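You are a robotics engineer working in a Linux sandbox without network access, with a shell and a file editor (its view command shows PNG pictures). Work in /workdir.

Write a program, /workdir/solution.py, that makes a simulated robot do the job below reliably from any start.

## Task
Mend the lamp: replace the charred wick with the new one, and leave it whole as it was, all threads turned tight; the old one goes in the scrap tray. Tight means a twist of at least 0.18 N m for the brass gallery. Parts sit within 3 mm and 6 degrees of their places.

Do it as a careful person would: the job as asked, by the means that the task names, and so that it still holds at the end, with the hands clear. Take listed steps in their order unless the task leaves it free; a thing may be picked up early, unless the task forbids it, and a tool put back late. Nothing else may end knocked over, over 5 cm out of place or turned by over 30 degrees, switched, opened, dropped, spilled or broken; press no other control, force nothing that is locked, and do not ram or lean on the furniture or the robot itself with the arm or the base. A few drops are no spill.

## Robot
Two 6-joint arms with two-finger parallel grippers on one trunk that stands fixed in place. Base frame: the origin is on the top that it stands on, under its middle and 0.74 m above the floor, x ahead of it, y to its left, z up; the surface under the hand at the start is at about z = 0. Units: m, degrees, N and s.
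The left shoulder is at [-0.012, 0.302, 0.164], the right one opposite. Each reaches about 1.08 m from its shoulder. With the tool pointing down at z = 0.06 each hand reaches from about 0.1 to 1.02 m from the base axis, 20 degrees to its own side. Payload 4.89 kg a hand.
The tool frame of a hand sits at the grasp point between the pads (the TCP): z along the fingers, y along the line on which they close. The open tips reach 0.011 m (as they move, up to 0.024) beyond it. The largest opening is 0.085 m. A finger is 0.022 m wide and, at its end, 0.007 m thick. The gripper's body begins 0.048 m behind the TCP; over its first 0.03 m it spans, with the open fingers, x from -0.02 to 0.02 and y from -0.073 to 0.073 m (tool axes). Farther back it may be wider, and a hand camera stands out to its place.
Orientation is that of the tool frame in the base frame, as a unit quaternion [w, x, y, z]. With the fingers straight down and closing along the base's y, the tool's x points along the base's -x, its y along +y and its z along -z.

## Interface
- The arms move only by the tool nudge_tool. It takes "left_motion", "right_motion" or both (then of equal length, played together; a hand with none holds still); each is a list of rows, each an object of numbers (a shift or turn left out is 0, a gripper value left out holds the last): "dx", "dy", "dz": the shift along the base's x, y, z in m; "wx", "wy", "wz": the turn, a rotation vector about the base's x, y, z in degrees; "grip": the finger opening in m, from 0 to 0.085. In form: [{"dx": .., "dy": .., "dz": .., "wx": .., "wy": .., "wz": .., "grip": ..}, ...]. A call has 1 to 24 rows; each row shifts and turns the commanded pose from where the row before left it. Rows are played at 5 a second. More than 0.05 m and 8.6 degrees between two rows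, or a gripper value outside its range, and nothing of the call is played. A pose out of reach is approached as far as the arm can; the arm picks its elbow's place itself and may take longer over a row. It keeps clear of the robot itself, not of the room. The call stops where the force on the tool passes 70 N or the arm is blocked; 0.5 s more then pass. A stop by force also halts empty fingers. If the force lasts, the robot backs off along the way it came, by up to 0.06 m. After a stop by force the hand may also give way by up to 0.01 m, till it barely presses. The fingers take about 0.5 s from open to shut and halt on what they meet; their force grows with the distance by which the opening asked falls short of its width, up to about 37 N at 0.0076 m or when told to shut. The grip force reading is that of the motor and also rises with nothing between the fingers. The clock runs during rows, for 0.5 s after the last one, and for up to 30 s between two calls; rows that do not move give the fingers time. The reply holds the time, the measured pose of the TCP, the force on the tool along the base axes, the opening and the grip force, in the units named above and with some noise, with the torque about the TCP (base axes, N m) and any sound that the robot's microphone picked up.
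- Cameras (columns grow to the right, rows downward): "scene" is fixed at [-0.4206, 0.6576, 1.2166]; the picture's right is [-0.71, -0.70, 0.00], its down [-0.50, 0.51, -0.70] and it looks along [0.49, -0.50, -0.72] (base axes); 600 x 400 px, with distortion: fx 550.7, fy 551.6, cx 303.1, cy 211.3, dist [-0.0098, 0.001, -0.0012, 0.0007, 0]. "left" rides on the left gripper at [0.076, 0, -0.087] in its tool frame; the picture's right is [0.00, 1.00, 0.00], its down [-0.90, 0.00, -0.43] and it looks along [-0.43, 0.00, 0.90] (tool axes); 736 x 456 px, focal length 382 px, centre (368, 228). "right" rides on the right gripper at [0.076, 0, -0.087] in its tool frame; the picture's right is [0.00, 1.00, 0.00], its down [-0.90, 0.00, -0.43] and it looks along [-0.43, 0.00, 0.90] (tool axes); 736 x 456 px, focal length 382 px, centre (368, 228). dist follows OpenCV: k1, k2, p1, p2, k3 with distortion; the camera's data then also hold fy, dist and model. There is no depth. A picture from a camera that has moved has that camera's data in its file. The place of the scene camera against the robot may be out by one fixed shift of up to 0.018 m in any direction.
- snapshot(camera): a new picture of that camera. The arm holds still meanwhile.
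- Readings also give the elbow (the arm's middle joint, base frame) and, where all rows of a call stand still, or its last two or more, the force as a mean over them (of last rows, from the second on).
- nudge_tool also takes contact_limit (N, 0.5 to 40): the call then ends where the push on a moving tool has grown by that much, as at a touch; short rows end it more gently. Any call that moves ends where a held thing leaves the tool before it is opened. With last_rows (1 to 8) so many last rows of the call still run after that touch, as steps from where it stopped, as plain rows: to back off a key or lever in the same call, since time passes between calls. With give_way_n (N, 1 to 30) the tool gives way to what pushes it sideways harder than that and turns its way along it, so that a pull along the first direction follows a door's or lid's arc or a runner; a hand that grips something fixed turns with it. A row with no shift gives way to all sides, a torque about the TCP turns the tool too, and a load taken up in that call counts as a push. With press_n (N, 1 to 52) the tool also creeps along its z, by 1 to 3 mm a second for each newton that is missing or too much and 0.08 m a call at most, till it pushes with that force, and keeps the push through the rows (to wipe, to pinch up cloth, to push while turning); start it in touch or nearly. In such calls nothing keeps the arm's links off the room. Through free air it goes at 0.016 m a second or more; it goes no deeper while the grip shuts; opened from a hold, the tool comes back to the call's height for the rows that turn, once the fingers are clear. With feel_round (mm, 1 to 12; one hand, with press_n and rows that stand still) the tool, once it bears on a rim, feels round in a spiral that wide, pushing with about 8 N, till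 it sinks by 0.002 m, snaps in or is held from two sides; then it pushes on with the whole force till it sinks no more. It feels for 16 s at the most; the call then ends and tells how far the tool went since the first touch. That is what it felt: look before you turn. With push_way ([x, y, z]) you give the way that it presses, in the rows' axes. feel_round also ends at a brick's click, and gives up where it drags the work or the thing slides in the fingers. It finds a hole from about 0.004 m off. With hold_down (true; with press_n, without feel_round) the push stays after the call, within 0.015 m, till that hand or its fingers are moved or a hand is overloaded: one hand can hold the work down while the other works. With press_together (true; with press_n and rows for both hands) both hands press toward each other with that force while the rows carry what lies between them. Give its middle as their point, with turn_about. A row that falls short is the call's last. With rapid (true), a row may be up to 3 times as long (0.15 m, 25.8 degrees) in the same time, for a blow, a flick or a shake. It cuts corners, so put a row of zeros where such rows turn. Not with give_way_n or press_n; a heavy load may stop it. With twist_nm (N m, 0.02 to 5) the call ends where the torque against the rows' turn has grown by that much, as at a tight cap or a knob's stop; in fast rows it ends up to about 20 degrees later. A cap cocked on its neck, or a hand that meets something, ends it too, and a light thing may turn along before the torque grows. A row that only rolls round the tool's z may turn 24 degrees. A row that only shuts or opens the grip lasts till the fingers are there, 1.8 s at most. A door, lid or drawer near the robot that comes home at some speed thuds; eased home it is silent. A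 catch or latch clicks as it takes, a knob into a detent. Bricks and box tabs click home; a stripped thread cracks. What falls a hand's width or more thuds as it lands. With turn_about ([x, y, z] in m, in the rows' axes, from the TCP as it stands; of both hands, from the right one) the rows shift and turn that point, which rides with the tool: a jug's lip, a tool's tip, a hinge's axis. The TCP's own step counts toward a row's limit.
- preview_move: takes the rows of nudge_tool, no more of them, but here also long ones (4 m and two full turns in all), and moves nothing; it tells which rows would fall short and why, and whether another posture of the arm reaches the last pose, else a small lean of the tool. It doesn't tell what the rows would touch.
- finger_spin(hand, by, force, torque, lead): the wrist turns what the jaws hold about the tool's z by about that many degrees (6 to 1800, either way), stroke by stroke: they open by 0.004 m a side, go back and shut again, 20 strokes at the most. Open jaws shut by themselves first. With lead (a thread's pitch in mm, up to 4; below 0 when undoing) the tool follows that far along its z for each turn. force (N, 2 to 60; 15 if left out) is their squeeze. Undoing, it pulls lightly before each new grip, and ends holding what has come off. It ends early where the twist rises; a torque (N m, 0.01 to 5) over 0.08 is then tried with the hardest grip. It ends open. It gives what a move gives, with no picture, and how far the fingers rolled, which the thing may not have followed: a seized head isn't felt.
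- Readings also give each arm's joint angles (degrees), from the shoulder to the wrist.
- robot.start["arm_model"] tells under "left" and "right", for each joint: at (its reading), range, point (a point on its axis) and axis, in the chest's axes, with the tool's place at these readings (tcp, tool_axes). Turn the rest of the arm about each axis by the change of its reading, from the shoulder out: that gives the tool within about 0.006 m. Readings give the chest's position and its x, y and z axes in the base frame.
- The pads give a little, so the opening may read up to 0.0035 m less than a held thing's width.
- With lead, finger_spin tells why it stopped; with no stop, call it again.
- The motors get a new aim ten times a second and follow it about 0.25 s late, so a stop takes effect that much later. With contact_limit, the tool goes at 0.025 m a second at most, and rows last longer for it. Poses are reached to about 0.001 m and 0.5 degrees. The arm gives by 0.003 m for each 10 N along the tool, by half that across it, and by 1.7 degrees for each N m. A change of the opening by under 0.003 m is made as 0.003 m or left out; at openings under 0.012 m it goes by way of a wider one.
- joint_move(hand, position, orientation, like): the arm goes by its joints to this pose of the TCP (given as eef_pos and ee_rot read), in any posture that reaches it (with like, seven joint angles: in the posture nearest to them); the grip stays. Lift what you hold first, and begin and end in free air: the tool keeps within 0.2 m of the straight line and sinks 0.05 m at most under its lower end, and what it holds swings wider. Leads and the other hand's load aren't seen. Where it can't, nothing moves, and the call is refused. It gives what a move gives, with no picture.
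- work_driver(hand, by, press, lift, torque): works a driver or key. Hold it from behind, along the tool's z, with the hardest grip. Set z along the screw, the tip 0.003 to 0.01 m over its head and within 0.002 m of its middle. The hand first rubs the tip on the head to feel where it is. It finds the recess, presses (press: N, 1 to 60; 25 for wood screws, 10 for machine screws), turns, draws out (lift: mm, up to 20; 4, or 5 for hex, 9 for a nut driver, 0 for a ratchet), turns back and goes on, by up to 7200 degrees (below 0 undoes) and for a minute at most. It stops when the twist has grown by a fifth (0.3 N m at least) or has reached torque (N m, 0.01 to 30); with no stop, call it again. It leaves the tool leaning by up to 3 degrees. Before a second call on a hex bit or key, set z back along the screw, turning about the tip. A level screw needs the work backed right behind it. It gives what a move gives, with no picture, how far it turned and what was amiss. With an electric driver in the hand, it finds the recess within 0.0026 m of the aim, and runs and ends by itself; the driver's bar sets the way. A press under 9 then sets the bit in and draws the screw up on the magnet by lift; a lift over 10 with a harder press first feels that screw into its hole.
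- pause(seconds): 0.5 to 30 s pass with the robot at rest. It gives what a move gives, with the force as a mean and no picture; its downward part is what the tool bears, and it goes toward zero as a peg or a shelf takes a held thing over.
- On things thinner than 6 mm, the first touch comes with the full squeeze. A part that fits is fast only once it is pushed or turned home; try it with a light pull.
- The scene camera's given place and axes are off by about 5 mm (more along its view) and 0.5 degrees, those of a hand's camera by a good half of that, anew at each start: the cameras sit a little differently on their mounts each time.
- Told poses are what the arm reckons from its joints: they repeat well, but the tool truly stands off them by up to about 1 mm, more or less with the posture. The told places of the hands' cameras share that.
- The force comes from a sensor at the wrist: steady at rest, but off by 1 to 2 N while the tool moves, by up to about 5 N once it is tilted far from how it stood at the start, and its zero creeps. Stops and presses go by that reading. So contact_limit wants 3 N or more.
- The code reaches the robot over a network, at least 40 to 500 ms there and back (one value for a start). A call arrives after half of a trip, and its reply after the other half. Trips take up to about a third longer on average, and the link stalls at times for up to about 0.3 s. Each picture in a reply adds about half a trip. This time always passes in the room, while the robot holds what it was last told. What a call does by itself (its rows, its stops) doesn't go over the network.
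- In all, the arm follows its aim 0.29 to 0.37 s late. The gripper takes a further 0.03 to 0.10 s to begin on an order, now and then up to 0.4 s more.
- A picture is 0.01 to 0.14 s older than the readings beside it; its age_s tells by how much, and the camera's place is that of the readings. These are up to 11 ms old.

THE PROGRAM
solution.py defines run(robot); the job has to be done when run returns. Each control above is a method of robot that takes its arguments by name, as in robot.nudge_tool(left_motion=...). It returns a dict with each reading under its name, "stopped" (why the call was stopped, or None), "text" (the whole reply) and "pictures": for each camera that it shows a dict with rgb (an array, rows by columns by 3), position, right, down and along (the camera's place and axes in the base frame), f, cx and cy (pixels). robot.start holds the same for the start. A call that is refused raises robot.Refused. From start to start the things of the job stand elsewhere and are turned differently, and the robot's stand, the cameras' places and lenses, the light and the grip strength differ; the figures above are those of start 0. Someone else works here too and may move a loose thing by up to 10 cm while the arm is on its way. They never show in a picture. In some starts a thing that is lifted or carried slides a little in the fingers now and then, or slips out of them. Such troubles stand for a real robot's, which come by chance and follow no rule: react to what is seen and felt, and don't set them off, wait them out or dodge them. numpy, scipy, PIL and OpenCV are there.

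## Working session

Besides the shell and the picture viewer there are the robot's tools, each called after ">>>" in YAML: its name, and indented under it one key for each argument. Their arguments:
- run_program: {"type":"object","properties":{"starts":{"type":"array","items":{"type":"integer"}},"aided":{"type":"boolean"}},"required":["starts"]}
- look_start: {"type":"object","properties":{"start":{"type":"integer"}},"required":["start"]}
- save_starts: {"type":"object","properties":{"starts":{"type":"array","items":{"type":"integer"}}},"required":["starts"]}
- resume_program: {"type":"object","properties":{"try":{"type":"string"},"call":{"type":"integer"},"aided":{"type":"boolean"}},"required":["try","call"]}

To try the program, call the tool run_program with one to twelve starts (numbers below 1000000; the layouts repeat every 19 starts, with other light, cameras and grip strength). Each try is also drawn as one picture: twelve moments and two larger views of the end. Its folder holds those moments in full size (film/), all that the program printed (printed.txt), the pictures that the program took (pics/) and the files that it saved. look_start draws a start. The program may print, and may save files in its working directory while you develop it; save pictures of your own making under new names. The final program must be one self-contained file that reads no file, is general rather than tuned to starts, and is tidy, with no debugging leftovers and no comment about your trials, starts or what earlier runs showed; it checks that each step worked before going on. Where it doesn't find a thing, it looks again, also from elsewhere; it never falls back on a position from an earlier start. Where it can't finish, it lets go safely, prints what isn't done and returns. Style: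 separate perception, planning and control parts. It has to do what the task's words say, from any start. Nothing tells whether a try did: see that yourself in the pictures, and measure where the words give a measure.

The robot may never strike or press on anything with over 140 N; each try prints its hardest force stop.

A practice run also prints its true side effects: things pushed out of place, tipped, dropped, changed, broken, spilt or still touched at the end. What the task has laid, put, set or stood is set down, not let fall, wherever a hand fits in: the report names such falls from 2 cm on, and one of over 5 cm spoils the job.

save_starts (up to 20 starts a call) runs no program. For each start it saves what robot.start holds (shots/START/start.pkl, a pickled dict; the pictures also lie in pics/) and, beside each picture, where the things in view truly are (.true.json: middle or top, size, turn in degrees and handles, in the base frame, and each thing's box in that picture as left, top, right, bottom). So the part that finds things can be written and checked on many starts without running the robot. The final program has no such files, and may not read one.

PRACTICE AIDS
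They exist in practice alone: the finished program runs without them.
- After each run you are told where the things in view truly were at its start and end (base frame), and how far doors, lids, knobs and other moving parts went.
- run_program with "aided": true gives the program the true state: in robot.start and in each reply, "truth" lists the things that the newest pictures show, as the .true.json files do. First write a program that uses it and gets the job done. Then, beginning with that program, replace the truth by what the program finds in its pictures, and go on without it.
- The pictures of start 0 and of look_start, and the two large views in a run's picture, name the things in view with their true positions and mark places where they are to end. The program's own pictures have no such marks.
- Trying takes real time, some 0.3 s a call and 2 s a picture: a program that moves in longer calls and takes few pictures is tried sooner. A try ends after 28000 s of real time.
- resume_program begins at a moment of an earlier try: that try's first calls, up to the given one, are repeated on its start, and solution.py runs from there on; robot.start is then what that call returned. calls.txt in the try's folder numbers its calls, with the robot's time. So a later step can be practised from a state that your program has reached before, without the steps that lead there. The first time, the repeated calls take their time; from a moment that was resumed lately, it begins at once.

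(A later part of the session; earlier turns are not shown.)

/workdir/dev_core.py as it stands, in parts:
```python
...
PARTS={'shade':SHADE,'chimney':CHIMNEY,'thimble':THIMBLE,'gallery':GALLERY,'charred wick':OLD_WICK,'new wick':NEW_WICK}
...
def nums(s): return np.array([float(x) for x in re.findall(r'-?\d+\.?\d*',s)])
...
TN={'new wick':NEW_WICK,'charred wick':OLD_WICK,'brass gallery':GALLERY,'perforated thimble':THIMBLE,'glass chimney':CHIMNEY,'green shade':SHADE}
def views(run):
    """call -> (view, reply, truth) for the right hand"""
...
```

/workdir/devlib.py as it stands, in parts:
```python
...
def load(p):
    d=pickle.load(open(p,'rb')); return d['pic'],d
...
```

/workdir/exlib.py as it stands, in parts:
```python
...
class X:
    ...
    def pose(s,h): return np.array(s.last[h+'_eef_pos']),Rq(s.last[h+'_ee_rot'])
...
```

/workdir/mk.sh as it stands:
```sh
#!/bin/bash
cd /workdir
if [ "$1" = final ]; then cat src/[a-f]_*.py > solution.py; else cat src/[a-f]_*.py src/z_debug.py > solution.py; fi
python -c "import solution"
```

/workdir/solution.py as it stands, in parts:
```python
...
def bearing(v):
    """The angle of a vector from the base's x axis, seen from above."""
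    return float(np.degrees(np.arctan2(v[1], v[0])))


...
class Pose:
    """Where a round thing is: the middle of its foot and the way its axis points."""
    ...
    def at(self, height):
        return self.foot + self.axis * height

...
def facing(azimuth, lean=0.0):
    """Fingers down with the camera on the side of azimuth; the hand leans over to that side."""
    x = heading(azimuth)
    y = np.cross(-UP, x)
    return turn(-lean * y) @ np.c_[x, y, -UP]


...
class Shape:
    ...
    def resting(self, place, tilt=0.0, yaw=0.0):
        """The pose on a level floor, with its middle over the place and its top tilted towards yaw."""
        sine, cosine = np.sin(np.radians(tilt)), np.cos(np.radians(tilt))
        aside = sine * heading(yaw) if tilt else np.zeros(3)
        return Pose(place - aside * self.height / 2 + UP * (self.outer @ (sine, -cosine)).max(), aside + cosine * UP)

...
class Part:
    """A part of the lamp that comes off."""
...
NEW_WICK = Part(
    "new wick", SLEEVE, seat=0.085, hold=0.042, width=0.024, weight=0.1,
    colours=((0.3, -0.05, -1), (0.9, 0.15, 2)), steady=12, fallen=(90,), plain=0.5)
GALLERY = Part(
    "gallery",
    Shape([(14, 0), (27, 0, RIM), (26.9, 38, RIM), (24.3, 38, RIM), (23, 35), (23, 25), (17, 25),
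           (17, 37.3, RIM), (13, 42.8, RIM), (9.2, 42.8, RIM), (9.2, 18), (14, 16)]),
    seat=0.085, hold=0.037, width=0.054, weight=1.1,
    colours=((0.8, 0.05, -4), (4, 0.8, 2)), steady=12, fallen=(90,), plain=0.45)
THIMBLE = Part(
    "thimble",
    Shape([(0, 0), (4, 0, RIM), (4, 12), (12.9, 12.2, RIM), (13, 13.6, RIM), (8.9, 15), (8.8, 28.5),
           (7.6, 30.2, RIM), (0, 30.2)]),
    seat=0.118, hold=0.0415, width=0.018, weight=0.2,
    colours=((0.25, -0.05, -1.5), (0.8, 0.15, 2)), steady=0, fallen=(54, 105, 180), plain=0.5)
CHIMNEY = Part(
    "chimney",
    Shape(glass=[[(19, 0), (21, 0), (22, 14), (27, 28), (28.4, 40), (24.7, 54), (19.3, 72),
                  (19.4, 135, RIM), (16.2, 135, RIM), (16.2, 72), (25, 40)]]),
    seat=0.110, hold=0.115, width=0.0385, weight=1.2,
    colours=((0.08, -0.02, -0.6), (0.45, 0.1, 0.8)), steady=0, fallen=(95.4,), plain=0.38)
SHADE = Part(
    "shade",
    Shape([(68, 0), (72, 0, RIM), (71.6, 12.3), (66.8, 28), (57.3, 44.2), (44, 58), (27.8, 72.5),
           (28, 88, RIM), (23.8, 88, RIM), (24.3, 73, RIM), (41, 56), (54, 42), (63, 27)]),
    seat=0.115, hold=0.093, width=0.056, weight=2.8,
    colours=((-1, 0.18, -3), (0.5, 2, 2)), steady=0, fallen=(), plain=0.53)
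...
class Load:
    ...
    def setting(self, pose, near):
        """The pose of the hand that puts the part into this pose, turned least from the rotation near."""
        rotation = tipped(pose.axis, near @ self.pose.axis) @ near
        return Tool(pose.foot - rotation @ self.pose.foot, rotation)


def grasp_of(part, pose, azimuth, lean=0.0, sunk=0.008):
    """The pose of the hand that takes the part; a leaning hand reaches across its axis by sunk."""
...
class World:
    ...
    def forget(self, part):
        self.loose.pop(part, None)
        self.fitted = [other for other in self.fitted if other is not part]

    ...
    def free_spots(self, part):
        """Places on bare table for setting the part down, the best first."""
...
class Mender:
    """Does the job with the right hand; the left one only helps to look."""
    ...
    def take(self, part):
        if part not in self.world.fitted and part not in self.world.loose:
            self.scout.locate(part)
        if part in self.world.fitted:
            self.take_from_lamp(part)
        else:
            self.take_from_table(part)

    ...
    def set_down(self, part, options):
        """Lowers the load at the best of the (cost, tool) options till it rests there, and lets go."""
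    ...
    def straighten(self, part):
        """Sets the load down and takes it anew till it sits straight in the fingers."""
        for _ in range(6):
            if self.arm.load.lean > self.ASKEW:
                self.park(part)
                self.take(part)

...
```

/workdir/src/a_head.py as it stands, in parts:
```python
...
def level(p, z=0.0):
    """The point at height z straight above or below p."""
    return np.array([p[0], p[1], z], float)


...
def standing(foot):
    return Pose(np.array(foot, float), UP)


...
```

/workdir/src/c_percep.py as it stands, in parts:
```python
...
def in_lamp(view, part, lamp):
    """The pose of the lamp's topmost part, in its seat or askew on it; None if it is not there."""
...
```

>>> run_program:
  starts: [208]
  aided: true

```text
start 208: the program ran to its end; ended at 777 s after 380 calls; force stops 0; side effects: none; picture: runs/029_start208/film.png
truly, at the start (base frame, m): new wick middle [0.14, 0.224, 0.018], turned 83.0 degrees; glass chimney middle [0.15, 0.1, 0.178], turned -90.0 degrees; green shade middle [0.15, 0.1, 0.159], turned -90.0 degrees; scrap tray top [0.242, -0.18, 0.004], turned -121.0 degrees; oil lamp font middle [0.15, 0.1, 0.065], turned -90.0 degrees; leaflet middle [0.423, 0.359, 0.133], turned -93.0 degrees
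truly, at the end (base frame, m): new wick middle [0.149, 0.1, 0.103], turned -109.0 degrees; glass chimney middle [0.15, 0.1, 0.178], turned -89.0 degrees; green shade middle [0.15, 0.101, 0.159], turned -91.0 degrees; charred wick middle [0.245, -0.18, 0.022], turned 99.0 degrees; scrap tray top [0.242, -0.18, 0.004], turned -121.0 degrees; scrap tray middle [0.242, -0.18, 0.013], turned -121.0 degrees
-0.6  17.    0.01] -> [149.6 101.  284.9] F [0.4, -0.2, 0.0] Tz 0.0 op 0.0852 0.0  
  lamp True [149.74 100.55   0.  ] [0.49, 0.32, 0.26]
  top shade (array([0.13, 0.26, 0.17]), '0.3')
>> review
   #373 preview every row is in reach
  chose [ 245. -180.  270.] roll 60 lean 0
   #374 preview every row is in reach
   #375 t=771 n=13 d=[  95.7  -280.8   -15.    -39.43] -> [ 244.9 -180.   269.9] F [0.3, 0.1, 0.4] Tz 0.01 op 0.0852 0.0  
  tray True Rectangle(middle=array([ 0.25, -0.18,  0.  ]), yaw=60, size=(0.13, 0.1))
  inplace charred wick True [ 245.32 -179.77    3.79] [0. 0. 1.] [0.74, 0.3, 0.29]
   #378 preview every row is in reach
  chose [ 338.41 -224.98  420.  ] roll 60 lean 0
   #379 preview every row is in reach
   #380 t=776 n=11 d=[ 93.4  -45.   150.   -14.33] -> [ 338.4 -225.2  419.7] F [0.1, 0.0, 0.3] Tz 0.01 op 0.0852 0.1  
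The lamp is mended, and the charred wick is in the scrap tray.
mount [ 1.94  0.49  4.09 -0.01  0.1   0.08] cpu 32
                                                                                                                                                                                                                                                                                                                                                                                                                                                                                                                                                                                                                                                                                                                                                                                                                                                                                                                                                                                                                                                                                                                                                                                                                                                                                                                                                                                                                                                                                                                                                            
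EVENTS 0 TROUBLES ['stuck thimble']
```

```bash
cd /workdir; cat > topple3.py <<'EOF'

_rng=np.random.default_rng()
def topple(self,part):
    self.straighten(part)
    tilt={THIMBLE:22,CHIMNEY:26,NEW_WICK:48,GALLERY:66}.get(part)
    yaw=_rng.uniform(0,360); print('>> TOPPLE',part.name,yaw)
    self.set_down(part,[(0.2*k+abs(d)/30,self.arm.load.setting(part.shape.resting(spot,tilt,yaw+d),facing(yaw+d+s))) for k,spot in enumerate(self.world.free_spots(part)) for d in range(-180,180,30) for s in (0,180)])
    global grasps
    g0,w0=grasps,Part.width_in
    def g(part,pose):
        f=Pose(pose.at(part.shape.height-0.0)-0.006*pose.axis,-pose.axis); yaw=bearing(f.axis)
        return [(abs(lean-35)/10,grasp_of(part,f,yaw+90+90*side,side*lean,0.002)) for side in(1,-1) for lean in (30,35,45,55)]
    grasps=g; Part.width_in=lambda s,p:0.008
    self.take(part); grasps=g0; Part.width_in=w0
    self.set_down(part,[(0.2*k,self.arm.load.setting(part.shape.resting(spot,180,0),facing(d))) for k,spot in enumerate(self.world.free_spots(part)) for d in range(-180,180,30)])
    print('>> UPTURNED',self.world.loose[part]); self.world.forget(part)
Mender.topple=topple
_init=Mender.__init__
def init(self,r):
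    _init(self,r); S=lambda p,f:(p.name,p,f)
    self.steps=[S(SHADE,self.park),S(CHIMNEY,self.park),S(THIMBLE,self.topple),S(THIMBLE,self.fit)]
Mender.__init__=init
Mender.review=lambda self:None
EOF
./mk.sh; cat topple3.py >> solution.py
```

```text
(no output)
```

>>> run_program:
  starts: [208,106]
  aided: true

```text
start 208: the program ran to its end; ended at 585 s after 291 calls; force stops 0; side effects: none; picture: runs/030_start208/film.png
truly, at the start (base frame, m): new wick middle [0.14, 0.224, 0.018], turned 83.0 degrees; glass chimney middle [0.15, 0.1, 0.178], turned -90.0 degrees; green shade middle [0.15, 0.1, 0.159], turned -90.0 degrees; scrap tray top [0.242, -0.18, 0.004], turned -121.0 degrees; oil lamp font middle [0.15, 0.1, 0.065], turned -90.0 degrees; leaflet middle [0.423, 0.359, 0.133], turned -93.0 degrees
truly, at the end (base frame, m): new wick middle [0.14, 0.224, 0.018], turned 83.0 degrees; perforated thimble middle [0.15, 0.1, 0.133], turned -34.0 degrees; glass chimney middle [0.43, -0.255, 0.068], turned 145.0 degrees; green shade middle [0.445, -0.03, 0.044], turned 174.0 degrees; brass gallery middle [0.15, 0.1, 0.107], turned -90.0 degrees; scrap tray top [0.242, -0.18, 0.004], turned -121.0 degrees; scrap tray middle [0.242, -0.18, 0.013], turned -121.0 degrees
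 Tz 0.02 op 0.0312 0.0  
   #283 t=574 n=7 d=[ 0.  0. 60.  0.] -> [149.5 100.8 220. ] F [0.2, -0.1, 0.1] Tz -0.02 op 0.0312 0.0  
   #284 t=576 n=1 d=[0 0 0 0] 0.085-> [149.5 100.8 219.8] F [0.1, -0.1, -0.2] Tz -0.02 op 0.0848 0.1  
   #285 preview every row is in reach
  chose [149.59 100.66 219.5 ] roll 60 lean 0
   #286 preview every row is in reach
   #287 t=578 n=2 d=[-0.1   0.1  -0.4   0.06] -> [149.5 100.8 219.9] F [0.3, 0.2, -0.1] Tz -0.01 op 0.0848 0.1  
  lamp True [149.93 100.64   0.  ] [0.88, 0.32, 0.27]
  top thimble (array([-0.13, -0.14,  0.2 ]), '0.3')
   #289 preview every row is in reach
  chose [ 338.41 -224.98  420.  ] roll 60 lean 0
   #290 preview every row is in reach
   #291 t=585 n=20 d=[ 188.8  -325.7   200.4   -53.71] -> [ 338.5 -224.9  419.5] F [0.4, 0.1, 0.3] Tz -0.01 op 0.0848 0.1  
The lamp is mended, and the charred wick is in the scrap tray.
mount [1.68 0.33 4.03 0.04 0.04 0.02] cpu 34
                                                                                                                                                                                                                                                                                                                                                                                                                                                                                                                                                                                                                                                                                                                                                                                                                                                                                                                                                                                                                                                                                                                                                                                                                                                                                                                                                                                                                                                                                                                             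                               
EVENTS 15 TROUBLES ['#210 the fingers did not shut on the thimble']

start 106: the program ran to its end; ended at 407 s after 233 calls; force stops 0; side effects: none; picture: runs/030_start106/film.png
truly, at the start (base frame, m): new wick middle [0.243, 0.173, 0.018], turned 95.0 degrees; glass chimney middle [0.15, 0.0, 0.178], turned -90.0 degrees; green shade middle [0.15, 0.0, 0.159], turned -90.0 degrees; scrap tray top [0.087, -0.211, 0.004], turned -125.0 degrees; leaflet middle [0.457, 0.213, 0.133], turned -102.0 degrees
truly, at the end (base frame, m): new wick middle [0.243, 0.173, 0.018], turned 95.0 degrees; perforated thimble middle [0.15, 0.0, 0.133], turned -20.0 degrees; glass chimney middle [0.4, -0.435, 0.068], turned 121.0 degrees; green shade middle [0.37, -0.21, 0.044], turned 165.0 degrees; brass gallery middle [0.15, 0.0, 0.107], turned -90.0 degrees; scrap tray top [0.087, -0.211, 0.004], turned -125.0 degrees
] 0.0315-> [149.9   0.7 159.4] F [0.6, -0.1, 0.6] Tz 0.0 op 0.0312 0.0  
   #225 t=398 n=7 d=[ 0.  0. 60.  0.] -> [150.    0.1 219.1] F [0.7, 0.0, -0.3] Tz -0.03 op 0.0312 0.2  
   #226 t=400 n=1 d=[0 0 0 0] 0.085-> [150.    0.1 219. ] F [0.7, -0.2, -0.5] Tz -0.04 op 0.085 0.0  
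   #227 preview every row is in reach
  chose [150.26   0.31 219.5 ] roll 60 lean 0
   #228 preview every row is in reach
   #229 t=402 n=2 d=[0.3  0.   0.1  0.04] -> [150.    0.1 219. ] F [0.3, -0.1, -0.5] Tz -0.03 op 0.085 0.1  
  lamp True [150.32   0.38   0.  ] [0.88, 0.31, 0.3]
  top thimble (array([-0.07,  0.11,  0.1 ]), '0.2')
   #231 preview every row is in reach
  chose [ 338.61 -224.98  420.  ] roll 60 lean 0
   #232 preview every row is in reach
   #233 t=407 n=17 d=[ 188.4  -225.3   200.6   -47.91] -> [ 338.2 -224.8  420.2] F [0.3, 0.3, 0.1] Tz -0.01 op 0.085 0.0  
The lamp is mended, and the charred wick is in the scrap tray.
mount [-0.26  1.88 -2.38 -0.03  0.06  0.03] cpu 28
                                                                                                                                                                                                                                                                                                                                                                                                                                                                                                                                                                                                                                                                                                                                                                                                                                                                                                                                                                                                                                                                                                                                                                                                                                                                                                                                                                                                                                                                                                                                                            
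EVENTS 8 TROUBLES []
```

```bash
cd /workdir; for s in 208 106; do echo == $s; sed -n '/TOPPLE/,$p' runs/030_start$s/printed.txt | grep -v '^   #' | grep -v '^ *$' | grep -v '^EVENTS' | cut -c1-190 | head -90; done
```

```text
== 208
>> TOPPLE thimble 319.07191642657045
  chose [ 407.61 -456.6    40.33] roll -10 lean 22
EVENT #90 t=202 SLIDE perforated thimble [ 0.75 -0.11 26.7 ] -> [ 0.41 -0.47 26.64] tilt 18 at [ 0.44 -0.35  0.21]
EVENT #91 t=205 SLIDE perforated thimble [ 0.41 -0.47 26.64] -> [ 0.07  0.04 26.46] tilt 22 at [ 0.41 -0.46  0.14]
  held [ 0.04 -0.08 41.51] [ 0.03 -0.08] q 0.60
EVENT #95 t=213 MOVE perforated thimble [0.4, -0.45, 0.015] -> [0.417, -0.465, 0.012] tilt 106 yaw 102.0->29.0 tcp [ 0.41 -0.46  0.04]
  inplace thimble False [ 395.73 -446.29    0.  ] [0. 0. 1.] [0.17, 0.17, 0.16]
>> locate thimble
  found thimble True (array([ 406.06, -455.39,   16.04]), array([ 0.73, -0.62, -0.27]))
>> take thimble
  chose [ 399.38 -449.72   37.61] roll -16 lean 19
  inplace thimble True [ 407.75 -456.45   15.79] [ 0.74 -0.62 -0.28] [0.56, 0.29, 0.22]
  inplace thimble True [ 406.72 -455.45   16.07] [ 0.74 -0.62 -0.27] [0.59, 0.24, 0.24]
  chose [ 409.24 -466.     44.29] roll -19 lean 55
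EVENT #118 t=251 SLIDE perforated thimble [-12.28  -0.49  30.99] -> [-12.48  -0.51  30.41] tilt 178 at [ 0.41 -0.47  0.14]
  held [-0.66  0.1  23.04] [-46.67  -0.06] q 0.30
  inplace thimble True [ 399.48 -451.49   30.24] [ 0.  0. -1.] [0.85, 0.32, 0.27]
>> UPTURNED Pose(foot=array([ 0.4 , -0.45,  0.03]), axis=array([ 0.,  0., -1.]))
>> take thimble
>> locate thimble
  found thimble True (array([ 399.45, -451.5 ,   30.23]), array([ 0.,  0., -1.]))
  chose [ 399.45 -459.2    49.13] roll 132 lean 20
  inplace thimble True [ 399.89 -452.62   30.25] [ 0.  0. -1.] [0.7, 0.34]
  inplace thimble True [ 399.98 -452.27   30.24] [ 0.  0. -1.] [0.6, 0.36, 0.32]
>> fit thimble
>> park thimble
  chose [ 384.69 -476.51   28.37] roll -50 lean 55
EVENT #144 t=301 SLIDE perforated thimble [ 3.26  1.   34.92] -> [ 3.42 -0.   34.76] tilt 117 at [ 0.39 -0.48  0.21]
EVENT #145 t=305 SLIDE perforated thimble [ 3.42 -0.   34.76] -> [ 3.98 -0.36 34.07] tilt 105 at [ 0.39 -0.48  0.13]
  held [-1.18 -0.24 20.3 ] [19.8  -0.24] q 0.48
EVENT #148 t=311 SLIDE perforated thimble [ 3.98 -0.36 34.07] -> [ 4.71 -0.08 33.99] tilt 102 at [ 0.38 -0.48  0.03]
EVENT #149 t=312 MOVE perforated thimble [0.4, -0.45, 0.013] -> [0.401, -0.45, 0.012] tilt 106 yaw 145.0->143.0 tcp [ 0.38 -0.48  0.03]
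  inplace thimble True [ 394.16 -462.03   15.71] [ 0.48  0.84 -0.26] [0.5, 0.28, 0.25]
>> take thimble
  chose [ 410.65 -433.41   29.88] roll 71 lean 20
  inplace thimble True [ 395.62 -463.6    15.63] [ 0.48  0.83 -0.27] [0.47, 0.29, 0.23]
  inplace thimble True [ 394.49 -462.94   15.35] [ 0.48  0.83 -0.28] [0.48, 0.29, 0.24]
>> park thimble
  chose [ 398.28 -447.03   38.18] roll -49 lean 32
EVENT #168 t=352 SLIDE perforated thimble [11.84 -0.08 23.36] -> [12.08 -0.67 22.98] tilt 54 at [ 0.4  -0.45  0.16]
  held [26.23  0.16 25.51] [-57.15  -0.48] q 0.62
  inplace thimble True [ 392.94 -436.6     3.42] [ 0.4 -0.7  0.6] [0.42, 0.3, 0.23]
>> take thimble
  chose [ 408.15 -462.92   34.64] roll -22 lean 28
  inplace thimble True [ 393.61 -438.08    3.01] [ 0.4  -0.7   0.59] [0.77, 0.32, 0.28]
  inplace thimble True [ 393.38 -438.      2.59] [ 0.4  -0.69  0.6 ] [0.58, 0.31, 0.26]
>> park thimble
  chose [ 400.   -456.75   43.26] roll 133 lean 24
EVENT #192 t=395 SLIDE perforated thimble [ 5.53 -0.87 28.32] -> [ 5.62  0.96 28.16] tilt 2 at [ 0.4  -0.46  0.21]
  held [11.99 -0.01 43.18] [-23.48  -0.  ] q 0.47
  inplace thimble True [ 400.37 -450.22   -0.06] [0. 0. 1.] [0.73, 0.34, 0.2]
>> take thimble
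  chose [ 400.37 -450.22   41.44] roll -2 lean 0
  inplace thimble True [ 400.9  -449.85   -0.05] [0. 0. 1.] [0.88]
  inplace thimble True [ 400.89 -449.9    -0.05] [0. 0. 1.] [0.81, 0.27, 0.19]
EVENT #209 t=427 MOVE perforated thimble [0.4, -0.45, 0.015] -> [0.435, -0.493, 0.012] tilt 106 yaw -154.0->-138.0 tcp [ 0.4  -0.45  0.04]
TROUBLE the fingers did not shut on the thimble
Setback: the fingers did not shut on the thimble.
>> back_off
>> take thimble
>> locate thimble
  found thimble True (array([ 444.08, -504.53,   15.79]), array([-0.6 ,  0.76, -0.26]))
  chose [ 423.74 -478.61   30.16] roll -28 lean 20
  inplace thimble True [ 445.05 -504.66   15.47] [-0.6   0.76 -0.26] [0.5, 0.29, 0.2]
  inplace thimble True [ 444.97 -504.81   15.21] [-0.6   0.76 -0.25] [0.6, 0.26, 0.15]
>> fit thimble
>> park thimble
  chose [ 401.65 -448.35   38.24] roll 55 lean 30
EVENT #230 t=468 SLIDE perforated thimble [-10.8   -0.23  22.8 ] -> [-10.87  -0.15  22.49] tilt 55 at [ 0.4  -0.45  0.14]
  held [-26.88   0.12  26.42] [57.02 -0.02] q 0.52
EVENT #234 t=476 MOVE perforated thimble [0.4, -0.45, 0.012] -> [0.401, -0.449, 0.012] tilt 51 yaw -51.0->-51.0 tcp [ 0.4  -0.45  0.04]
  inplace thimble True [ 410.13 -440.6     3.14] [-0.57 -0.57  0.59] [0.51, 0.3, 0.22]
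>> take thimble
  chose [ 388.4  -462.19   34.13] roll -79 lean 29
  inplace thimble True [ 410.03 -440.35    2.99] [-0.57 -0.56  0.6 ] [0.75, 0.22, 0.2]
  inplace thimble True [ 410.23 -440.37    2.29] [-0.57 -0.55  0.61] [0.69, 0.36, 0.34]
>> park thimble
  chose [ 400.   -455.52   43.15] roll 133 lean 24
EVENT #254 t=515 SLIDE perforated thimble [ 6.12 -0.35 27.32] -> [ 6.58  0.59 27.44] tilt 21 at [ 0.38 -0.47  0.21]
EVENT #255 t=519 SLIDE perforated thimble [ 6.58  0.59 27.44] -> [ 6.73  0.68 27.6 ] tilt 1 at [ 0.4  -0.46  0.14]
  held [12.12 -0.03 41.67] [-23.03  -0.01] q 0.44
  inplace thimble True [ 400.13 -450.66   -0.05] [0. 0. 1.] [0.77, 0.23, 0.22]
>> take thimble
  chose [ 400.13 -450.66   41.45] roll -2 lean 0
  inplace thimble True [ 400.28 -450.67   -0.04] [0. 0. 1.] [0.83]
  inplace thimble True [ 400.33 -450.61   -0.04] [0. 0. 1.] [0.8, 0.23, 0.22]
  chose [149.72 100.64 198.84] roll 60 lean 0
  held [ 0.    0.1  42.21] [-0.08  0.12] q 0.68
  lamp True [149.59 100.66   0.  ] [0.86, 0.28, 0.27]
  INSERT thimble True -0.3
== 106
>> TOPPLE thimble 7.103389500684196
  chose [ 349.8  -613.78   40.09] roll 51 lean 22
EVENT #90 t=180 SLIDE perforated thimble [ 0.06  0.5  26.1 ] -> [ 0.23 -0.01 26.4 ] tilt 18 at [ 0.42 -0.48  0.21]
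EVENT #91 t=183 SLIDE perforated thimble [ 0.23 -0.01 26.4 ] -> [-0.04  0.36 25.99] tilt 22 at [ 0.35 -0.61  0.14]
  held [-0.57 -0.12 42.67] [-0.04 -0.17] q 0.69
EVENT #95 t=190 MOVE perforated thimble [0.34, -0.615, 0.015] -> [0.366, -0.613, 0.012] tilt 106 yaw 156.0->63.0 tcp [ 0.35 -0.61  0.04]
  inplace thimble False [ 334.39 -615.7     0.  ] [0. 0. 1.] [0.16, 0.16, 0.15]
>> locate thimble
  found thimble True (array([ 351.95, -615.34,   15.91]), array([ 0.96,  0.12, -0.26]))
>> take thimble
  chose [ 343.18 -616.44   37.45] roll 80 lean 20
  inplace thimble True [ 353.42 -614.93   15.74] [ 0.96  0.12 -0.27] [0.65, 0.28, 0.26]
  inplace thimble True [ 353.13 -615.08   15.87] [ 0.95  0.11 -0.28] [0.65, 0.28, 0.24]
  chose [ 349.11 -630.78   44.37] roll -1 lean 54
EVENT #121 t=223 SLIDE perforated thimble [-12.41  -0.2   31.37] -> [-12.49  -0.18  30.84] tilt 179 at [ 0.35 -0.63  0.14]
  held [ 0.22 -0.03 22.29] [-46.44   0.02] q 0.18
  inplace thimble True [ 339.87 -615.82   30.24] [ 0. -0. -1.] [0.83, 0.29, 0.24]
>> UPTURNED Pose(foot=array([ 0.34, -0.62,  0.03]), axis=array([ 0., -0., -1.]))
>> take thimble
>> locate thimble
  found thimble True (array([ 339.85, -615.69,   30.22]), array([ 0.,  0., -1.]))
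  chose [ 336.   -622.36   49.12] roll 131 lean 20
  inplace thimble True [ 339.99 -615.91   30.23] [ 0.  0. -1.] [0.72]
  inplace thimble True [ 339.88 -615.9    30.27] [ 0.  0. -1.] [0.62, 0.28, 0.26]
>> fit thimble
>> park thimble
  chose [ 317.76 -637.24   28.56] roll -42 lean 55
EVENT #147 t=266 SLIDE perforated thimble [ 4.69  0.66 34.36] -> [ 4.66 -0.52 35.29] tilt 112 at [ 0.32 -0.64  0.21]
EVENT #148 t=269 SLIDE perforated thimble [ 4.66 -0.52 35.29] -> [ 4.43  0.22 34.97] tilt 105 at [ 0.32 -0.64  0.13]
  held [-0.52  0.08 20.89] [19.49  0.21] q 0.60
  inplace thimble True [ 330.99 -625.29   16.26] [ 0.68  0.68 -0.26] [0.43, 0.28, 0.26]
>> take thimble
  chose [ 356.83 -599.38   28.89] roll 79 lean 30
  inplace thimble True [ 332.11 -626.6    16.14] [ 0.68  0.68 -0.27] [0.5, 0.37, 0.3]
  inplace thimble True [ 330.6  -625.55   15.7 ] [ 0.68  0.68 -0.27] [0.56, 0.31, 0.25]
>> park thimble
  chose [ 445.15 -645.55   39.8 ] roll -34 lean 22
EVENT #172 t=311 SLIDE perforated thimble [11.46 -0.05 24.47] -> [11.46 -0.54 24.5 ] tilt 54 at [ 0.44 -0.65  0.16]
  held [25.63  0.56 29.86] [-55.5   0. ] q 0.63
  inplace thimble True [ 441.9  -632.26    2.96] [ 0.21 -0.77  0.61] [0.47, 0.24, 0.22]
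>> take thimble
  chose [ 449.64 -661.11   34.67] roll -21 lean 28
  inplace thimble True [ 441.81 -632.3     2.72] [ 0.2  -0.77  0.61] [0.75, 0.38, 0.34]
  inplace thimble True [ 441.88 -632.44    2.31] [ 0.19 -0.76  0.62] [0.77, 0.31, 0.28]
>> park thimble
  chose [ 336.63 -620.83   43.04] roll 133 lean 24
EVENT #196 t=348 SLIDE perforated thimble [ 5.95  0.07 28.42] -> [ 4.96 -0.25 28.21] tilt 0 at [ 0.34 -0.62  0.21]
  held [11.55 -0.15 42.37] [-23.29  -0.21] q 0.54
  inplace thimble True [ 340.66 -615.1    -0.09] [0. 0. 1.] [0.77, 0.24, 0.21]
>> take thimble
  chose [ 340.66 -615.1    41.41] roll -2 lean 0
  inplace thimble True [ 340.57 -615.29   -0.1 ] [0. 0. 1.] [0.8, 0.22, 0.15]
  inplace thimble True [ 340.53 -615.37   -0.11] [0. 0. 1.] [0.84, 0.27, 0.19]
  chose [150.19   0.46 198.31] roll 60 lean 0
  held [ 0.13 -0.12 41.79] [-0.08 -0.2 ] q 0.71
  lamp True [150.26   0.31   0.  ] [0.88, 0.33, 0.31]
  INSERT thimble True -0.4
  chose [150.26   0.31 219.5 ] roll 60 lean 0
  lamp True [150.32   0.38   0.  ] [0.88, 0.31, 0.3]
  top thimble (array([-0.07,  0.11,  0.1 ]), '0.2')
  chose [ 338.61 -224.98  420.  ] roll 60 lean 0
The lamp is mended, and the charred wick is in the scrap tray.
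mount [-0.26  1.88 -2.38 -0.03  0.06  0.03] cpu 28
```

```bash
cd /workdir; cat t9.py; echo ----; cat t14.py; for s in 62 69; do grep -n -A12 'TROUBLE' runs/019_start$s/printed.txt | cut -c1-170 | head -40; done
```

```text
from dev_core import *
def share(v,part,lamp):
    sh=part.shape; seat=standing(level(lamp,part.seat)); rises=np.arange(0,0.0141,0.0005)[:,None]*UP
    risen=standing(seat.foot+rises[edge_scores(v,sh,seat,rises).argmax()])
    a=adjust(sh,[v],risen,(0.0007,0.0007,0.001,0.02,0.02)); b=candidates(v,sh,[standing(seat.foot+0.004*UP)],0.012,FREE_SLACK)[0]
    p,q=b if b[1]>a[1]+.15 else a
    return np.r_[q,colour_of(v,sh,p)]
R={}; above={'chimney':SHADE,'thimble':CHIMNEY,'gallery':THIMBLE,'new wick':GALLERY,'charred wick':GALLERY}
for run in glob.glob('runs/020*')+['runs/021_start%d'%i for i in (57,62,67,69,72,73,77)]+['runs/023_start%d'%i for i in (80,81,84,88,90)]+glob.glob('runs/024*'):
    L=open(run+'/printed.txt').read().split('\n'); V=views(run); n=0
    for i,l in enumerate(L):
        m=re.match(r'   #(\d+)',l)
        if m: n=int(m[1])
        if l.startswith('  lamp True'): lamp=nums(l)[:3]/1000
        m=re.match(r'  top ([a-z ]+) (\(|None)',l)
        if m:
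            k=min(j for j in V if j>n); v=V[k][0]()
            R.setdefault(m[1]+' there',[]).append(share(v,PARTS[m[1]],lamp))
            if m[1] in above: R.setdefault(above[m[1]].name+' gone',[]).append(share(v,above[m[1]],lamp))
        if l.startswith('>> scrap'): pass
for key,a in sorted(R.items()):
    a=np.array(a); print(key.ljust(20),len(a),'share',np.percentile(a[:,0],[0,10,50,100]),'warm',np.percentile(a[:,1],[0,50,100]),'green',np.percentile(a[:,2],[0,50,100]))
----
from dev_core import *
for run in sorted(glob.glob('runs/02[78]*')):
    L=open(run+'/printed.txt').read().split('\n'); V=views(run); n=0; out=[]
    for l in L:
        m=re.match(r'   #(\d+)',l)
        if m: n=int(m[1])
        if l.startswith('  lamp True'): lamp=nums(l)[:3]/1000
        m=re.match(r'  top ([a-z]+ wick) (\(|None)',l)
        if m:
            k=min(j for j in V if j>n); v=V[k][0](); seat=standing(level(lamp,.085)); 
            sc=edge_scores(v,SLEEVE,seat,np.arange(0,0.0141,0.0005)[:,None]*UP)
            f=[adjust(SLEEVE,[v],standing(seat.foot+z*UP),(0.0007,0.0007,0.001,0.02,0.02)) for z in (0,0.0072)]
            out.append('%s %.2f/%.2f best %.1f %.2f | share %.2f %.2f'%(m[1][:3],sc[0],sc[14],sc.argmax()/2,sc.max(),f[0][1],f[1][1]))
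    print(run[5:],out)
94:TROUBLE the right hand did not get where it was sent
95-the right hand did not get where it was sent; trying again
96->> recover gallery
97-   #100 t=206 n=1 d=[0 0 0 0] 0.074-> [149.9   0.5 115.3] F [0.3, 0.3, -0.4] Tz 0.0 op 0.0739 0.2  
98-   #101 t=209 n=9 d=[ 0.  0. 80.  0.] -> [149.7   0.5 195.1] F [0.8, 0.4, -0.8] Tz -0.01 op 0.0739 0.0  
99-   #102 t=210 n=1 d=[0 0 0 0] 0.085-> [149.7   0.5 195. ] F [0.7, 0.3, -0.7] Tz -0.01 op 0.0847 0.1  
100-in seat? [ 0.34 -0.87  1.33] 0.30382958346660904 0.8604294478527608
101->> take gallery
102-   #104 t=212 n=1 d=[0 0 0 0] 0.085-> [149.7   0.5 195. ] F [0.6, 0.5, -0.8] Tz 0.0 op 0.0847 0.0  
103-   #105 t=218 n=24 d=[ -0.1   -0.1    0.   171.19] -> [149.5   0.5 195.1] F [0.8, 0.3, 0.3] Tz 0.0 op 0.0847 0.1  
104-   #106 t=220 n=8 d=[  0.     0.   -13.3   38.91] -> [149.3   0.4 182. ] F [0.2, 0.2, 0.0] Tz 0.01 op 0.0847 0.1  
105-  lamp [150.04   0.3   -0.23] change 0.2
106-   #108 t=224 n=12 d=[   0.      0.      0.   -209.97] -> [149.5   0.6 182. ] F [0.3, 0.5, 0.1] Tz 0.02 op 0.0847 0.0  
--
219:TROUBLE the right hand did not get where it was sent
220-the right hand did not get where it was sent; trying again
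221->> recover gallery
222-   #208 t=439 n=1 d=[0 0 0 0] 0.074-> [150.1  -0.1 118.2] F [0.3, 0.0, -0.2] Tz 0.02 op 0.0739 0.1  
223-   #209 t=442 n=9 d=[ 0.  0. 80.  0.] -> [150.6  -0.4 198.6] F [0.7, 0.9, -0.2] Tz 0.01 op 0.0739 0.1  
224-   #210 t=443 n=1 d=[0 0 0 0] 0.085-> [150.4  -0.3 198.3] F [0.7, 0.9, -0.1] Tz 0.01 op 0.0853 0.0  
225-in seat? [-0.59 -0.5   1.51] 0.33657404372732375 0.7142857142857143
226->> take gallery
227-   #212 t=445 n=1 d=[0 0 0 0] 0.085-> [150.4  -0.4 198.3] F [0.8, 0.9, 0.0] Tz 0.0 op 0.0853 0.1  
228-   #213 t=449 n=17 d=[  0.     0.   -16.2  -90.09] -> [150.3  -0.2 182.2] F [0.5, 0.9, 0.7] Tz 0.03 op 0.0853 0.0  
229-  lamp [149.96  -0.33  -0.57] change 0.4
230-   #215 t=453 n=12 d=[   0.      0.      0.   -209.94] -> [150.3  -0.1 182.1] F [0.6, 0.3, -0.2] Tz 0.02 op 0.0853 0.1  
231-   #216 t=454 n=1 d=[0 0 0 0] 0.074-> [150.3  -0.1 182. ] F [0.8, 0.2, 0.2] Tz 0.03 op 0.0739 0.0  
--
267:TROUBLE the right hand did not get where it was sent
268-the right hand did not get where it was sent; trying again
269->> recover gallery
270-   #250 t=541 n=1 d=[0 0 0 0] 0.074-> [149.2  -0.6 118. ] F [0.7, 0.4, 0.4] Tz 0.02 op 0.0739 0.0  
271-   #251 t=544 n=9 d=[ 0.  0. 80.  0.] -> [149.2  -0.7 198.1] F [0.9, 0.5, -0.5] Tz 0.02 op 0.0739 0.1  
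272-   #252 t=545 n=1 d=[0 0 0 0] 0.085-> [149.3  -0.6 198. ] F [0.7, 0.3, -0.3] Tz 0.01 op 0.0847 0.1  
273-in seat? [-1.22 -0.64  1.39] 0.2526412409045743 0.6919504643962848
274->> take gallery
275-   #254 t=547 n=1 d=[0 0 0 0] 0.085-> [149.3  -0.6 198. ] F [0.8, 0.5, -0.8] Tz 0.01 op 0.0847 0.1  
276-   #255 t=551 n=17 d=[  0.3    0.1  -16.   -89.69] -> [149.8  -0.7 182.5] F [0.6, 1.0, 0.8] Tz 0.02 op 0.0847 0.0  
277-  lamp [148.61  -1.01  -0.29] change 1.0
278-   #257 t=555 n=12 d=[   0.      0.      0.   -210.03] -> [149.8  -0.6 182.4] F [1.1, 0.7, 0.5] Tz 0.02 op 0.0847 0.0  
94:TROUBLE the right hand did not get where it was sent
95-the right hand did not get where it was sent; trying again
96->> recover gallery
97-   #100 t=189 n=1 d=[0 0 0 0] 0.074-> [150.2   0.2 106.5] F [-1.0, 0.3, -0.2] Tz 0.0 op 0.0743 0.0  
98-   #101 t=191 n=9 d=[ 0.  0. 80.  0.] -> [149.8  -0.4 187.1] F [-0.3, 0.0, -0.6] Tz 0.0 op 0.0743 0.0  
99-   #102 t=192 n=1 d=[0 0 0 0] 0.085-> [149.9  -0.3 186.9] F [-0.3, 0.4, -0.6] Tz 0.0 op 0.0851 0.1  
100-in seat? [ 0.11 -0.5   0.99] 0.3364812172206255 0.8597997138769671
101->> take gallery
102-   #104 t=193 n=1 d=[0 0 0 0] 0.085-> [149.9  -0.3 186.9] F [-0.2, 0.2, -0.9] Tz 0.0 op 0.0851 0.0  
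103-   #105 t=199 n=24 d=[  0.2   -0.1    0.   171.12] -> [150.4   0.2 186.4] F [-1.3, -0.1, -0.3] Tz 0.0 op 0.0851 0.0  
104-   #106 t=201 n=8 d=[ 0.1  -0.1  -4.6  38.89] -> [150.3  -0.  182.2] F [-0.6, 0.5, 0.8] Tz 0.0 op 0.0851 0.1  
105-  lamp [150.35   0.09  -0.17] change 0.1
106-   #108 t=205 n=12 d=[   0.      0.      0.   -209.97] -> [151.   -0.2 182.2] F [-1.2, 0.4, 0.5] Tz 0.0 op 0.0851 0.0  
--
239:TROUBLE the right hand did not get where it was sent
240-the right hand did not get where it was sent; trying again
241->> recover gallery
242-   #231 t=406 n=1 d=[0 0 0 0] 0.074-> [149.9  -0.3 116.8] F [-0.5, 1.0, -0.2] Tz 0.0 op 0.0741 0.2  
243-   #232 t=408 n=9 d=[ 0.  0. 80.  0.] -> [149.9  -0.4 197.5] F [-0.7, -0.2, -0.4] Tz 0.0 op 0.0741 0.0  
244-   #233 t=410 n=1 d=[0 0 0 0] 0.085-> [149.9  -0.3 197.6] F [-0.7, -0.2, -0.4] Tz 0.01 op 0.0851 0.1  
245-in seat? [-0.94 -0.65  1.52] 0.23336891783865443 0.7172932330827068
246->> take gallery
247-   #235 t=411 n=1 d=[0 0 0 0] 0.085-> [149.9  -0.3 197.6] F [-0.8, 0.0, -0.3] Tz 0.0 op 0.0851 0.0  
248-   #236 t=415 n=17 d=[  0.2   -0.1  -14.8  -89.98] -> [150.5  -0.4 182.7] F [-0.1, 0.7, -0.4] Tz 0.01 op 0.0851 0.1  
249-  lamp [149.4   -0.38  -0.27] change 0.8
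250-   #238 t=418 n=12 d=[   0.      0.      0.   -210.01] -> [150.5  -0.2 182.6] F [-0.5, 0.3, -0.6] Tz 0.01 op 0.0851 0.0  
251-   #239 t=420 n=1 d=[0 0 0 0] 0.074-> [150.5  -0.2 182.6] F [-0.5, 0.3, -0.5] Tz 0.01 op 0.0741 0.1  
--
287:TROUBLE the right hand did not get where it was sent
288-the right hand did not get where it was sent; trying again
289->> recover gallery
290-   #273 t=500 n=1 d=[0 0 0 0] 0.074-> [149.3  -1.  117.9] F [-0.4, -0.3, -0.4] Tz 0.01 op 0.0741 0.0  
291-   #274 t=502 n=9 d=[ 0.  0. 80.  0.] -> [149.2  -0.8 197.9] F [-1.5, 0.6, -0.9] Tz 0.0 op 0.0741 0.0  
292-   #275 t=503 n=1 d=[0 0 0 0] 0.085-> [149.2  -0.8 197.8] F [-1.6, 0.4, -1.1] Tz -0.01 op 0.0851 0.1  
293-in seat? [-0.19 -0.73  1.5 ] 0.25462683817211257 0.7099697885196374
294->> take gallery
295-   #277 t=504 n=1 d=[0 0 0 0] 0.085-> [149.2  -0.8 197.8] F [-1.5, 0.4, -1.0] Tz 0.0 op 0.0851 0.0  
296-   #278 t=508 n=17 d=[  0.2    0.3  -16.   -89.69] -> [149.6  -0.5 182.2] F [-0.1, 0.1, -0.4] Tz 0.01 op 0.0851 0.1  
297-  lamp [149.85  -1.26  -0.31] change 0.7
298-   #280 t=512 n=12 d=[   0.    0.    0. -210.] -> [149.7  -0.4 182.1] F [-1.2, 0.5, -0.6] Tz 0.01 op 0.0851 0.0  
```

```bash
cd /workdir; cat > t17.py <<'EOF'
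from dev_core import *
for run in sorted(glob.glob('runs/02[0-9]*')):
    if not os.path.exists(run+'/printed.txt'): continue
    L=open(run+'/printed.txt').read().split('\n'); V=None; n=0
    for l in L:
        m=re.match(r'   #(\d+)',l)
        if m: n=int(m[1])
        if l.startswith('  lamp True'): lamp=nums(l)[:3]/1000
        m=re.match(r'  top ([a-z ]+) \(array\(\[(.*)\]\), (.*)',l)
        if m and np.linalg.norm(nums(m[2]))>2.0:
            V=V or views(run); k=min(j for j in V if j>n); part=PARTS[m[1]]
            p=in_lamp(V[k][0](),part,standing(lamp)); t=[x for nme,x in V[k][2].items() if TN.get(nme) is part]
            print(run[5:],k,m[1],'was',nums(m[2]),'now',p and (p.foot-level(lamp,part.seat))*1000,t and (t[0]['centre'],t[0]['tilt']))
EOF
python t17.py
```

```text
021_start73 201 gallery was [0.22 0.32 5.72] now [0.23 0.32 5.71] ([0.148, 0.047, 0.113], 0)
028_start204 235 new wick was [0.08 0.15 7.57] now [ 0.49 -0.04 -0.15] []
028_start204 241 new wick was [0.08 0.14 7.57] now [ 0.42 -0.04 -0.12] []
028_start207 196 new wick was [-0.22  0.03  7.05] now [ 0.1  -0.29 -0.22] []
```

```bash
cd /workdir; ./mk.sh; tail -3 solution.py | cut -c1-100
```

```text
    finally:
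        pickle.dump(({a:b for a,b in robot.start.items() if a!='pictures'},spy.log),open('log.pkl','
        print('mount',spy.m.arm.mount*([1000]*3+[1]*3),'cpu %.0f'%(_time.process_time()-t)); print('
```

>>> run_program:
  starts: [210,211,212,213,214,215,216,217,218,219,220,221]

```text
start 210: the program ran to its end; ended at 676 s after 347 calls; force stops 0; side effects: none; picture: runs/031_start210/film.png
truly, at the start (base frame, m): new wick middle [0.269, 0.145, 0.018], turned 140.0 degrees; glass chimney middle [0.15, 0.0, 0.178], turned -90.0 degrees; green shade middle [0.15, 0.0, 0.159], turned -90.0 degrees; scrap tray top [0.264, -0.187, 0.004], turned -120.0 degrees; leaflet middle [0.444, 0.34, 0.133], turned -96.0 degrees
truly, at the end (base frame, m): new wick middle [0.15, 0.0, 0.103], turned -85.0 degrees; glass chimney middle [0.149, 0.0, 0.178], turned -88.0 degrees; green shade middle [0.15, 0.0, 0.159], turned -90.0 degrees; charred wick middle [0.264, -0.185, 0.022], turned 105.0 degrees; scrap tray top [0.264, -0.187, 0.004], turned -120.0 degrees; scrap tray middle [0.264, -0.187, 0.013], turned -120.0 degrees
=666 n=2 d=[ 0.2   0.3  17.1   0.03] -> [149.4  -0.3 285.3] F [-0.5, 0.0, 1.1] Tz 0.0 op 0.0851 0.2  
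  lamp True [149.48   0.05   0.  ] [0.66, 0.21, 0.19]
  top shade (array([ 0.31, -0.01,  0.03]), '0.1')
>> review
   #340 preview every row is in reach
  chose [ 265. -185.  270.] roll 60 lean 0
   #341 preview every row is in reach
   #342 t=671 n=11 d=[ 115.4  -184.6   -15.1   -36.31] -> [ 264.9 -184.5  270.6] F [-0.4, -0.1, 1.1] Tz 0.01 op 0.0851 0.1  
  tray True Rectangle(middle=array([ 0.27, -0.18,  0.  ]), yaw=60, size=(0.13, 0.1))
  inplace charred wick True [ 264.57 -185.02    3.83] [0. 0. 1.] [0.81, 0.33]
   #345 preview every row is in reach
  chose [ 338.61 -224.88  420.  ] roll 60 lean 0
   #346 preview every row is in reach
   #347 t=676 n=10 d=[ 73.7 -40.  149.9 -11.7] -> [ 338.9 -224.9  420. ] F [-0.3, -0.2, 0.8] Tz 0.0 op 0.0851 0.1  
The lamp is mended, and the charred wick is in the scrap tray.
mount [-0.18  1.41  3.14 -0.07  0.19  0.08] cpu 32
                                                                                                                                                                                                                                                                                                                                                                                                                                                                                                                                                                                                                                                                                                                                                                                                                                                                                                                                                                                                                                                                                                                                                                                                                                                                                                                                                                                                                                                                                                                                                            
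EVENTS 0 TROUBLES []

start 211: the program ran to its end; ended at 626 s after 365 calls; force stops 0; side effects: none; picture: runs/031_start211/film.png
truly, at the start (base frame, m): new wick middle [0.224, 0.214, 0.018], turned 58.0 degrees; glass chimney middle [0.15, 0.1, 0.178], turned -90.0 degrees; green shade middle [0.15, 0.1, 0.159], turned -90.0 degrees; scrap tray top [0.278, -0.103, 0.004], turned -94.0 degrees; leaflet middle [0.406, 0.441, 0.133], turned -89.0 degrees; oil lamp font middle [0.15, 0.1, 0.065], turned -90.0 degrees; scrap tray middle [0.278, -0.103, 0.013], turned -94.0 degrees
truly, at the end (base frame, m): new wick middle [0.149, 0.099, 0.103], turned -27.0 degrees; glass chimney middle [0.15, 0.099, 0.178], turned -89.0 degrees; green shade middle [0.149, 0.1, 0.159], turned -90.0 degrees; charred wick middle [0.279, -0.105, 0.022], turned 145.0 degrees; scrap tray top [0.278, -0.103, 0.004], turned -94.0 degrees; scrap tray middle [0.278, -0.103, 0.013], turned -94.0 degrees
0.1  99.1 284.6] F [0.8, -0.5, -0.1] Tz 0.01 op 0.0851 0.1  
  lamp True [150.16  99.54   0.  ] [0.65, 0.24, 0.22]
  top shade (array([ 0.14,  0.16, -0.17]), '0.1')
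>> review
   #358 preview every row is in reach
  chose [ 280. -105.  270.] roll 60 lean 0
   #359 preview every row is in reach
   #360 t=622 n=11 d=[ 130.2  -204.1   -14.9   -30.78] -> [ 280.1 -104.9  270.4] F [0.5, -0.2, 0.5] Tz 0.03 op 0.0851 0.1  
  tray True Rectangle(middle=array([ 0.28, -0.1 ,  0.  ]), yaw=88, size=(0.13, 0.1))
  inplace charred wick True [ 280.09 -105.02    3.89] [0. 0. 1.] [0.79, 0.34, 0.06]
   #363 preview every row is in reach
  chose [ 338.41 -224.98  420.  ] roll 60 lean 0
   #364 preview every row is in reach
   #365 t=626 n=12 d=[  58.4  -120.    149.9   -22.85] -> [ 338.  -224.9  420.1] F [0.8, -0.4, 0.2] Tz 0.01 op 0.0851 0.1  
The lamp is mended, and the charred wick is in the scrap tray.
mount [1.9  1.76 1.25 0.02 0.01 0.03] cpu 33
                                                                                                                                                                                                                                                                                                                                                                                                                                                                                                                                                                                                                                                                                                                                                                                                                                                                                                                                                                                                                                                                                                                                                                                                                                                                                                                                                                                                                                                                                                                                                            
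EVENTS 0 TROUBLES ['stuck new wick', 'stuck new wick']

start 212: the program ran to its end; ended at 612 s after 355 calls; force stops 0; side effects: none; picture: runs/031_start212/film.png
truly, at the start (base frame, m): new wick middle [0.203, 0.273, 0.018], turned 72.0 degrees; glass chimney middle [0.15, 0.1, 0.178], turned -90.0 degrees; green shade middle [0.15, 0.1, 0.159], turned -90.0 degrees; scrap tray top [0.09, -0.191, 0.004], turned -80.0 degrees; leaflet middle [0.411, 0.447, 0.133], turned -93.0 degrees; oil lamp font middle [0.15, 0.1, 0.065], turned -90.0 degrees
truly, at the end (base frame, m): new wick middle [0.15, 0.101, 0.103], turned -163.0 degrees; glass chimney middle [0.15, 0.1, 0.178], turned -90.0 degrees; green shade middle [0.15, 0.1, 0.159], turned -90.0 degrees; charred wick middle [0.085, -0.16, 0.022], turned 59.0 degrees; scrap tray top [0.09, -0.191, 0.004], turned -80.0 degrees
6 t=603 n=2 d=[ 0.7  -0.4  16.7  -0.01] -> [150.4 100.4 284.9] F [0.8, -0.1, 0.8] Tz 0.0 op 0.0852 0.1  
  lamp True [150.63 100.21   0.  ] [0.67, 0.29, 0.26]
  top shade (array([ 0.08, -0.16, -0.07]), '0.1')
>> review
   #348 preview every row is in reach
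  chose [  90. -190.  270.] roll 60 lean 0
   #349 preview every row is in reach
   #350 t=607 n=12 d=[ -60.3  -290.3   -15.    -18.19] -> [  90.  -189.8  269.6] F [0.5, 0.0, 0.9] Tz 0.03 op 0.0852 0.0  
  tray True Rectangle(middle=array([ 0.09, -0.19,  0.  ]), yaw=100, size=(0.13, 0.1))
  inplace charred wick True [  85.14 -159.5     3.82] [0. 0. 1.] [0.83, 0.2]
   #353 preview every row is in reach
  chose [ 338.61 -224.88  420.  ] roll 60 lean 0
   #354 preview every row is in reach
   #355 t=612 n=15 d=[248.6 -34.9 150.1 -35.5] -> [ 339.  -224.9  420.3] F [0.1, 0.5, 0.4] Tz 0.01 op 0.0852 0.1  
The lamp is mended, and the charred wick is in the scrap tray.
mount [ 3.61  2.96  0.93 -0.25  0.07  0.03] cpu 32
                                                                                                                                                                                                                                                                                                                                                                                                                                                                                                                                                                                                                                                                                                                                                                                                                                                                                                                                                                                                                                                                                                                                                                                                                                                                                                                                                                                                                                                                                                                                                            
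EVENTS 0 TROUBLES []

start 213: the program ran to its end; ended at 621 s after 361 calls; force stops 0; side effects: none; picture: runs/031_start213/film.png
truly, at the start (base frame, m): new wick middle [0.171, 0.035, 0.018], turned 132.0 degrees; glass chimney middle [0.15, -0.1, 0.178], turned -90.0 degrees; green shade middle [0.15, -0.1, 0.159], turned -90.0 degrees; scrap tray top [0.255, -0.281, 0.004], turned -89.0 degrees; leaflet middle [0.469, 0.125, 0.133], turned -98.0 degrees
truly, at the end (base frame, m): new wick middle [0.15, -0.1, 0.103], turned -28.0 degrees; glass chimney middle [0.15, -0.1, 0.178], turned -90.0 degrees; green shade middle [0.15, -0.1, 0.159], turned -90.0 degrees; charred wick middle [0.255, -0.279, 0.022], turned 25.0 degrees; scrap tray top [0.255, -0.281, 0.004], turned -89.0 degrees; scrap tray middle [0.255, -0.281, 0.013], turned -89.0 degrees; oil lamp font middle [0.149, -0.1, 0.065], turned -91.0 degrees
0.05] -> [ 149.3 -100.2  285.1] F [-0.3, 0.0, -0.7] Tz 0.0 op 0.0852 0.2  
  lamp True [ 149.7  -100.61    0.  ] [0.62, 0.23, 0.22]
  top shade (array([0.08, 0.33, 0.  ]), '0.2')
>> review
   #354 preview every row is in reach
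  chose [ 255. -280.  270.] roll 60 lean 0
   #355 preview every row is in reach
   #356 t=617 n=12 d=[ 105.4  -179.5   -15.    -48.72] -> [ 254.9 -280.5  269.8] F [-0.2, -0.2, 0.1] Tz 0.02 op 0.0852 0.1  
  tray True Rectangle(middle=array([ 0.26, -0.28,  0.  ]), yaw=92, size=(0.13, 0.1))
  inplace charred wick True [ 255.5  -279.7     3.82] [0. 0. 1.] [0.77, 0.29, 0.09]
   #359 preview every row is in reach
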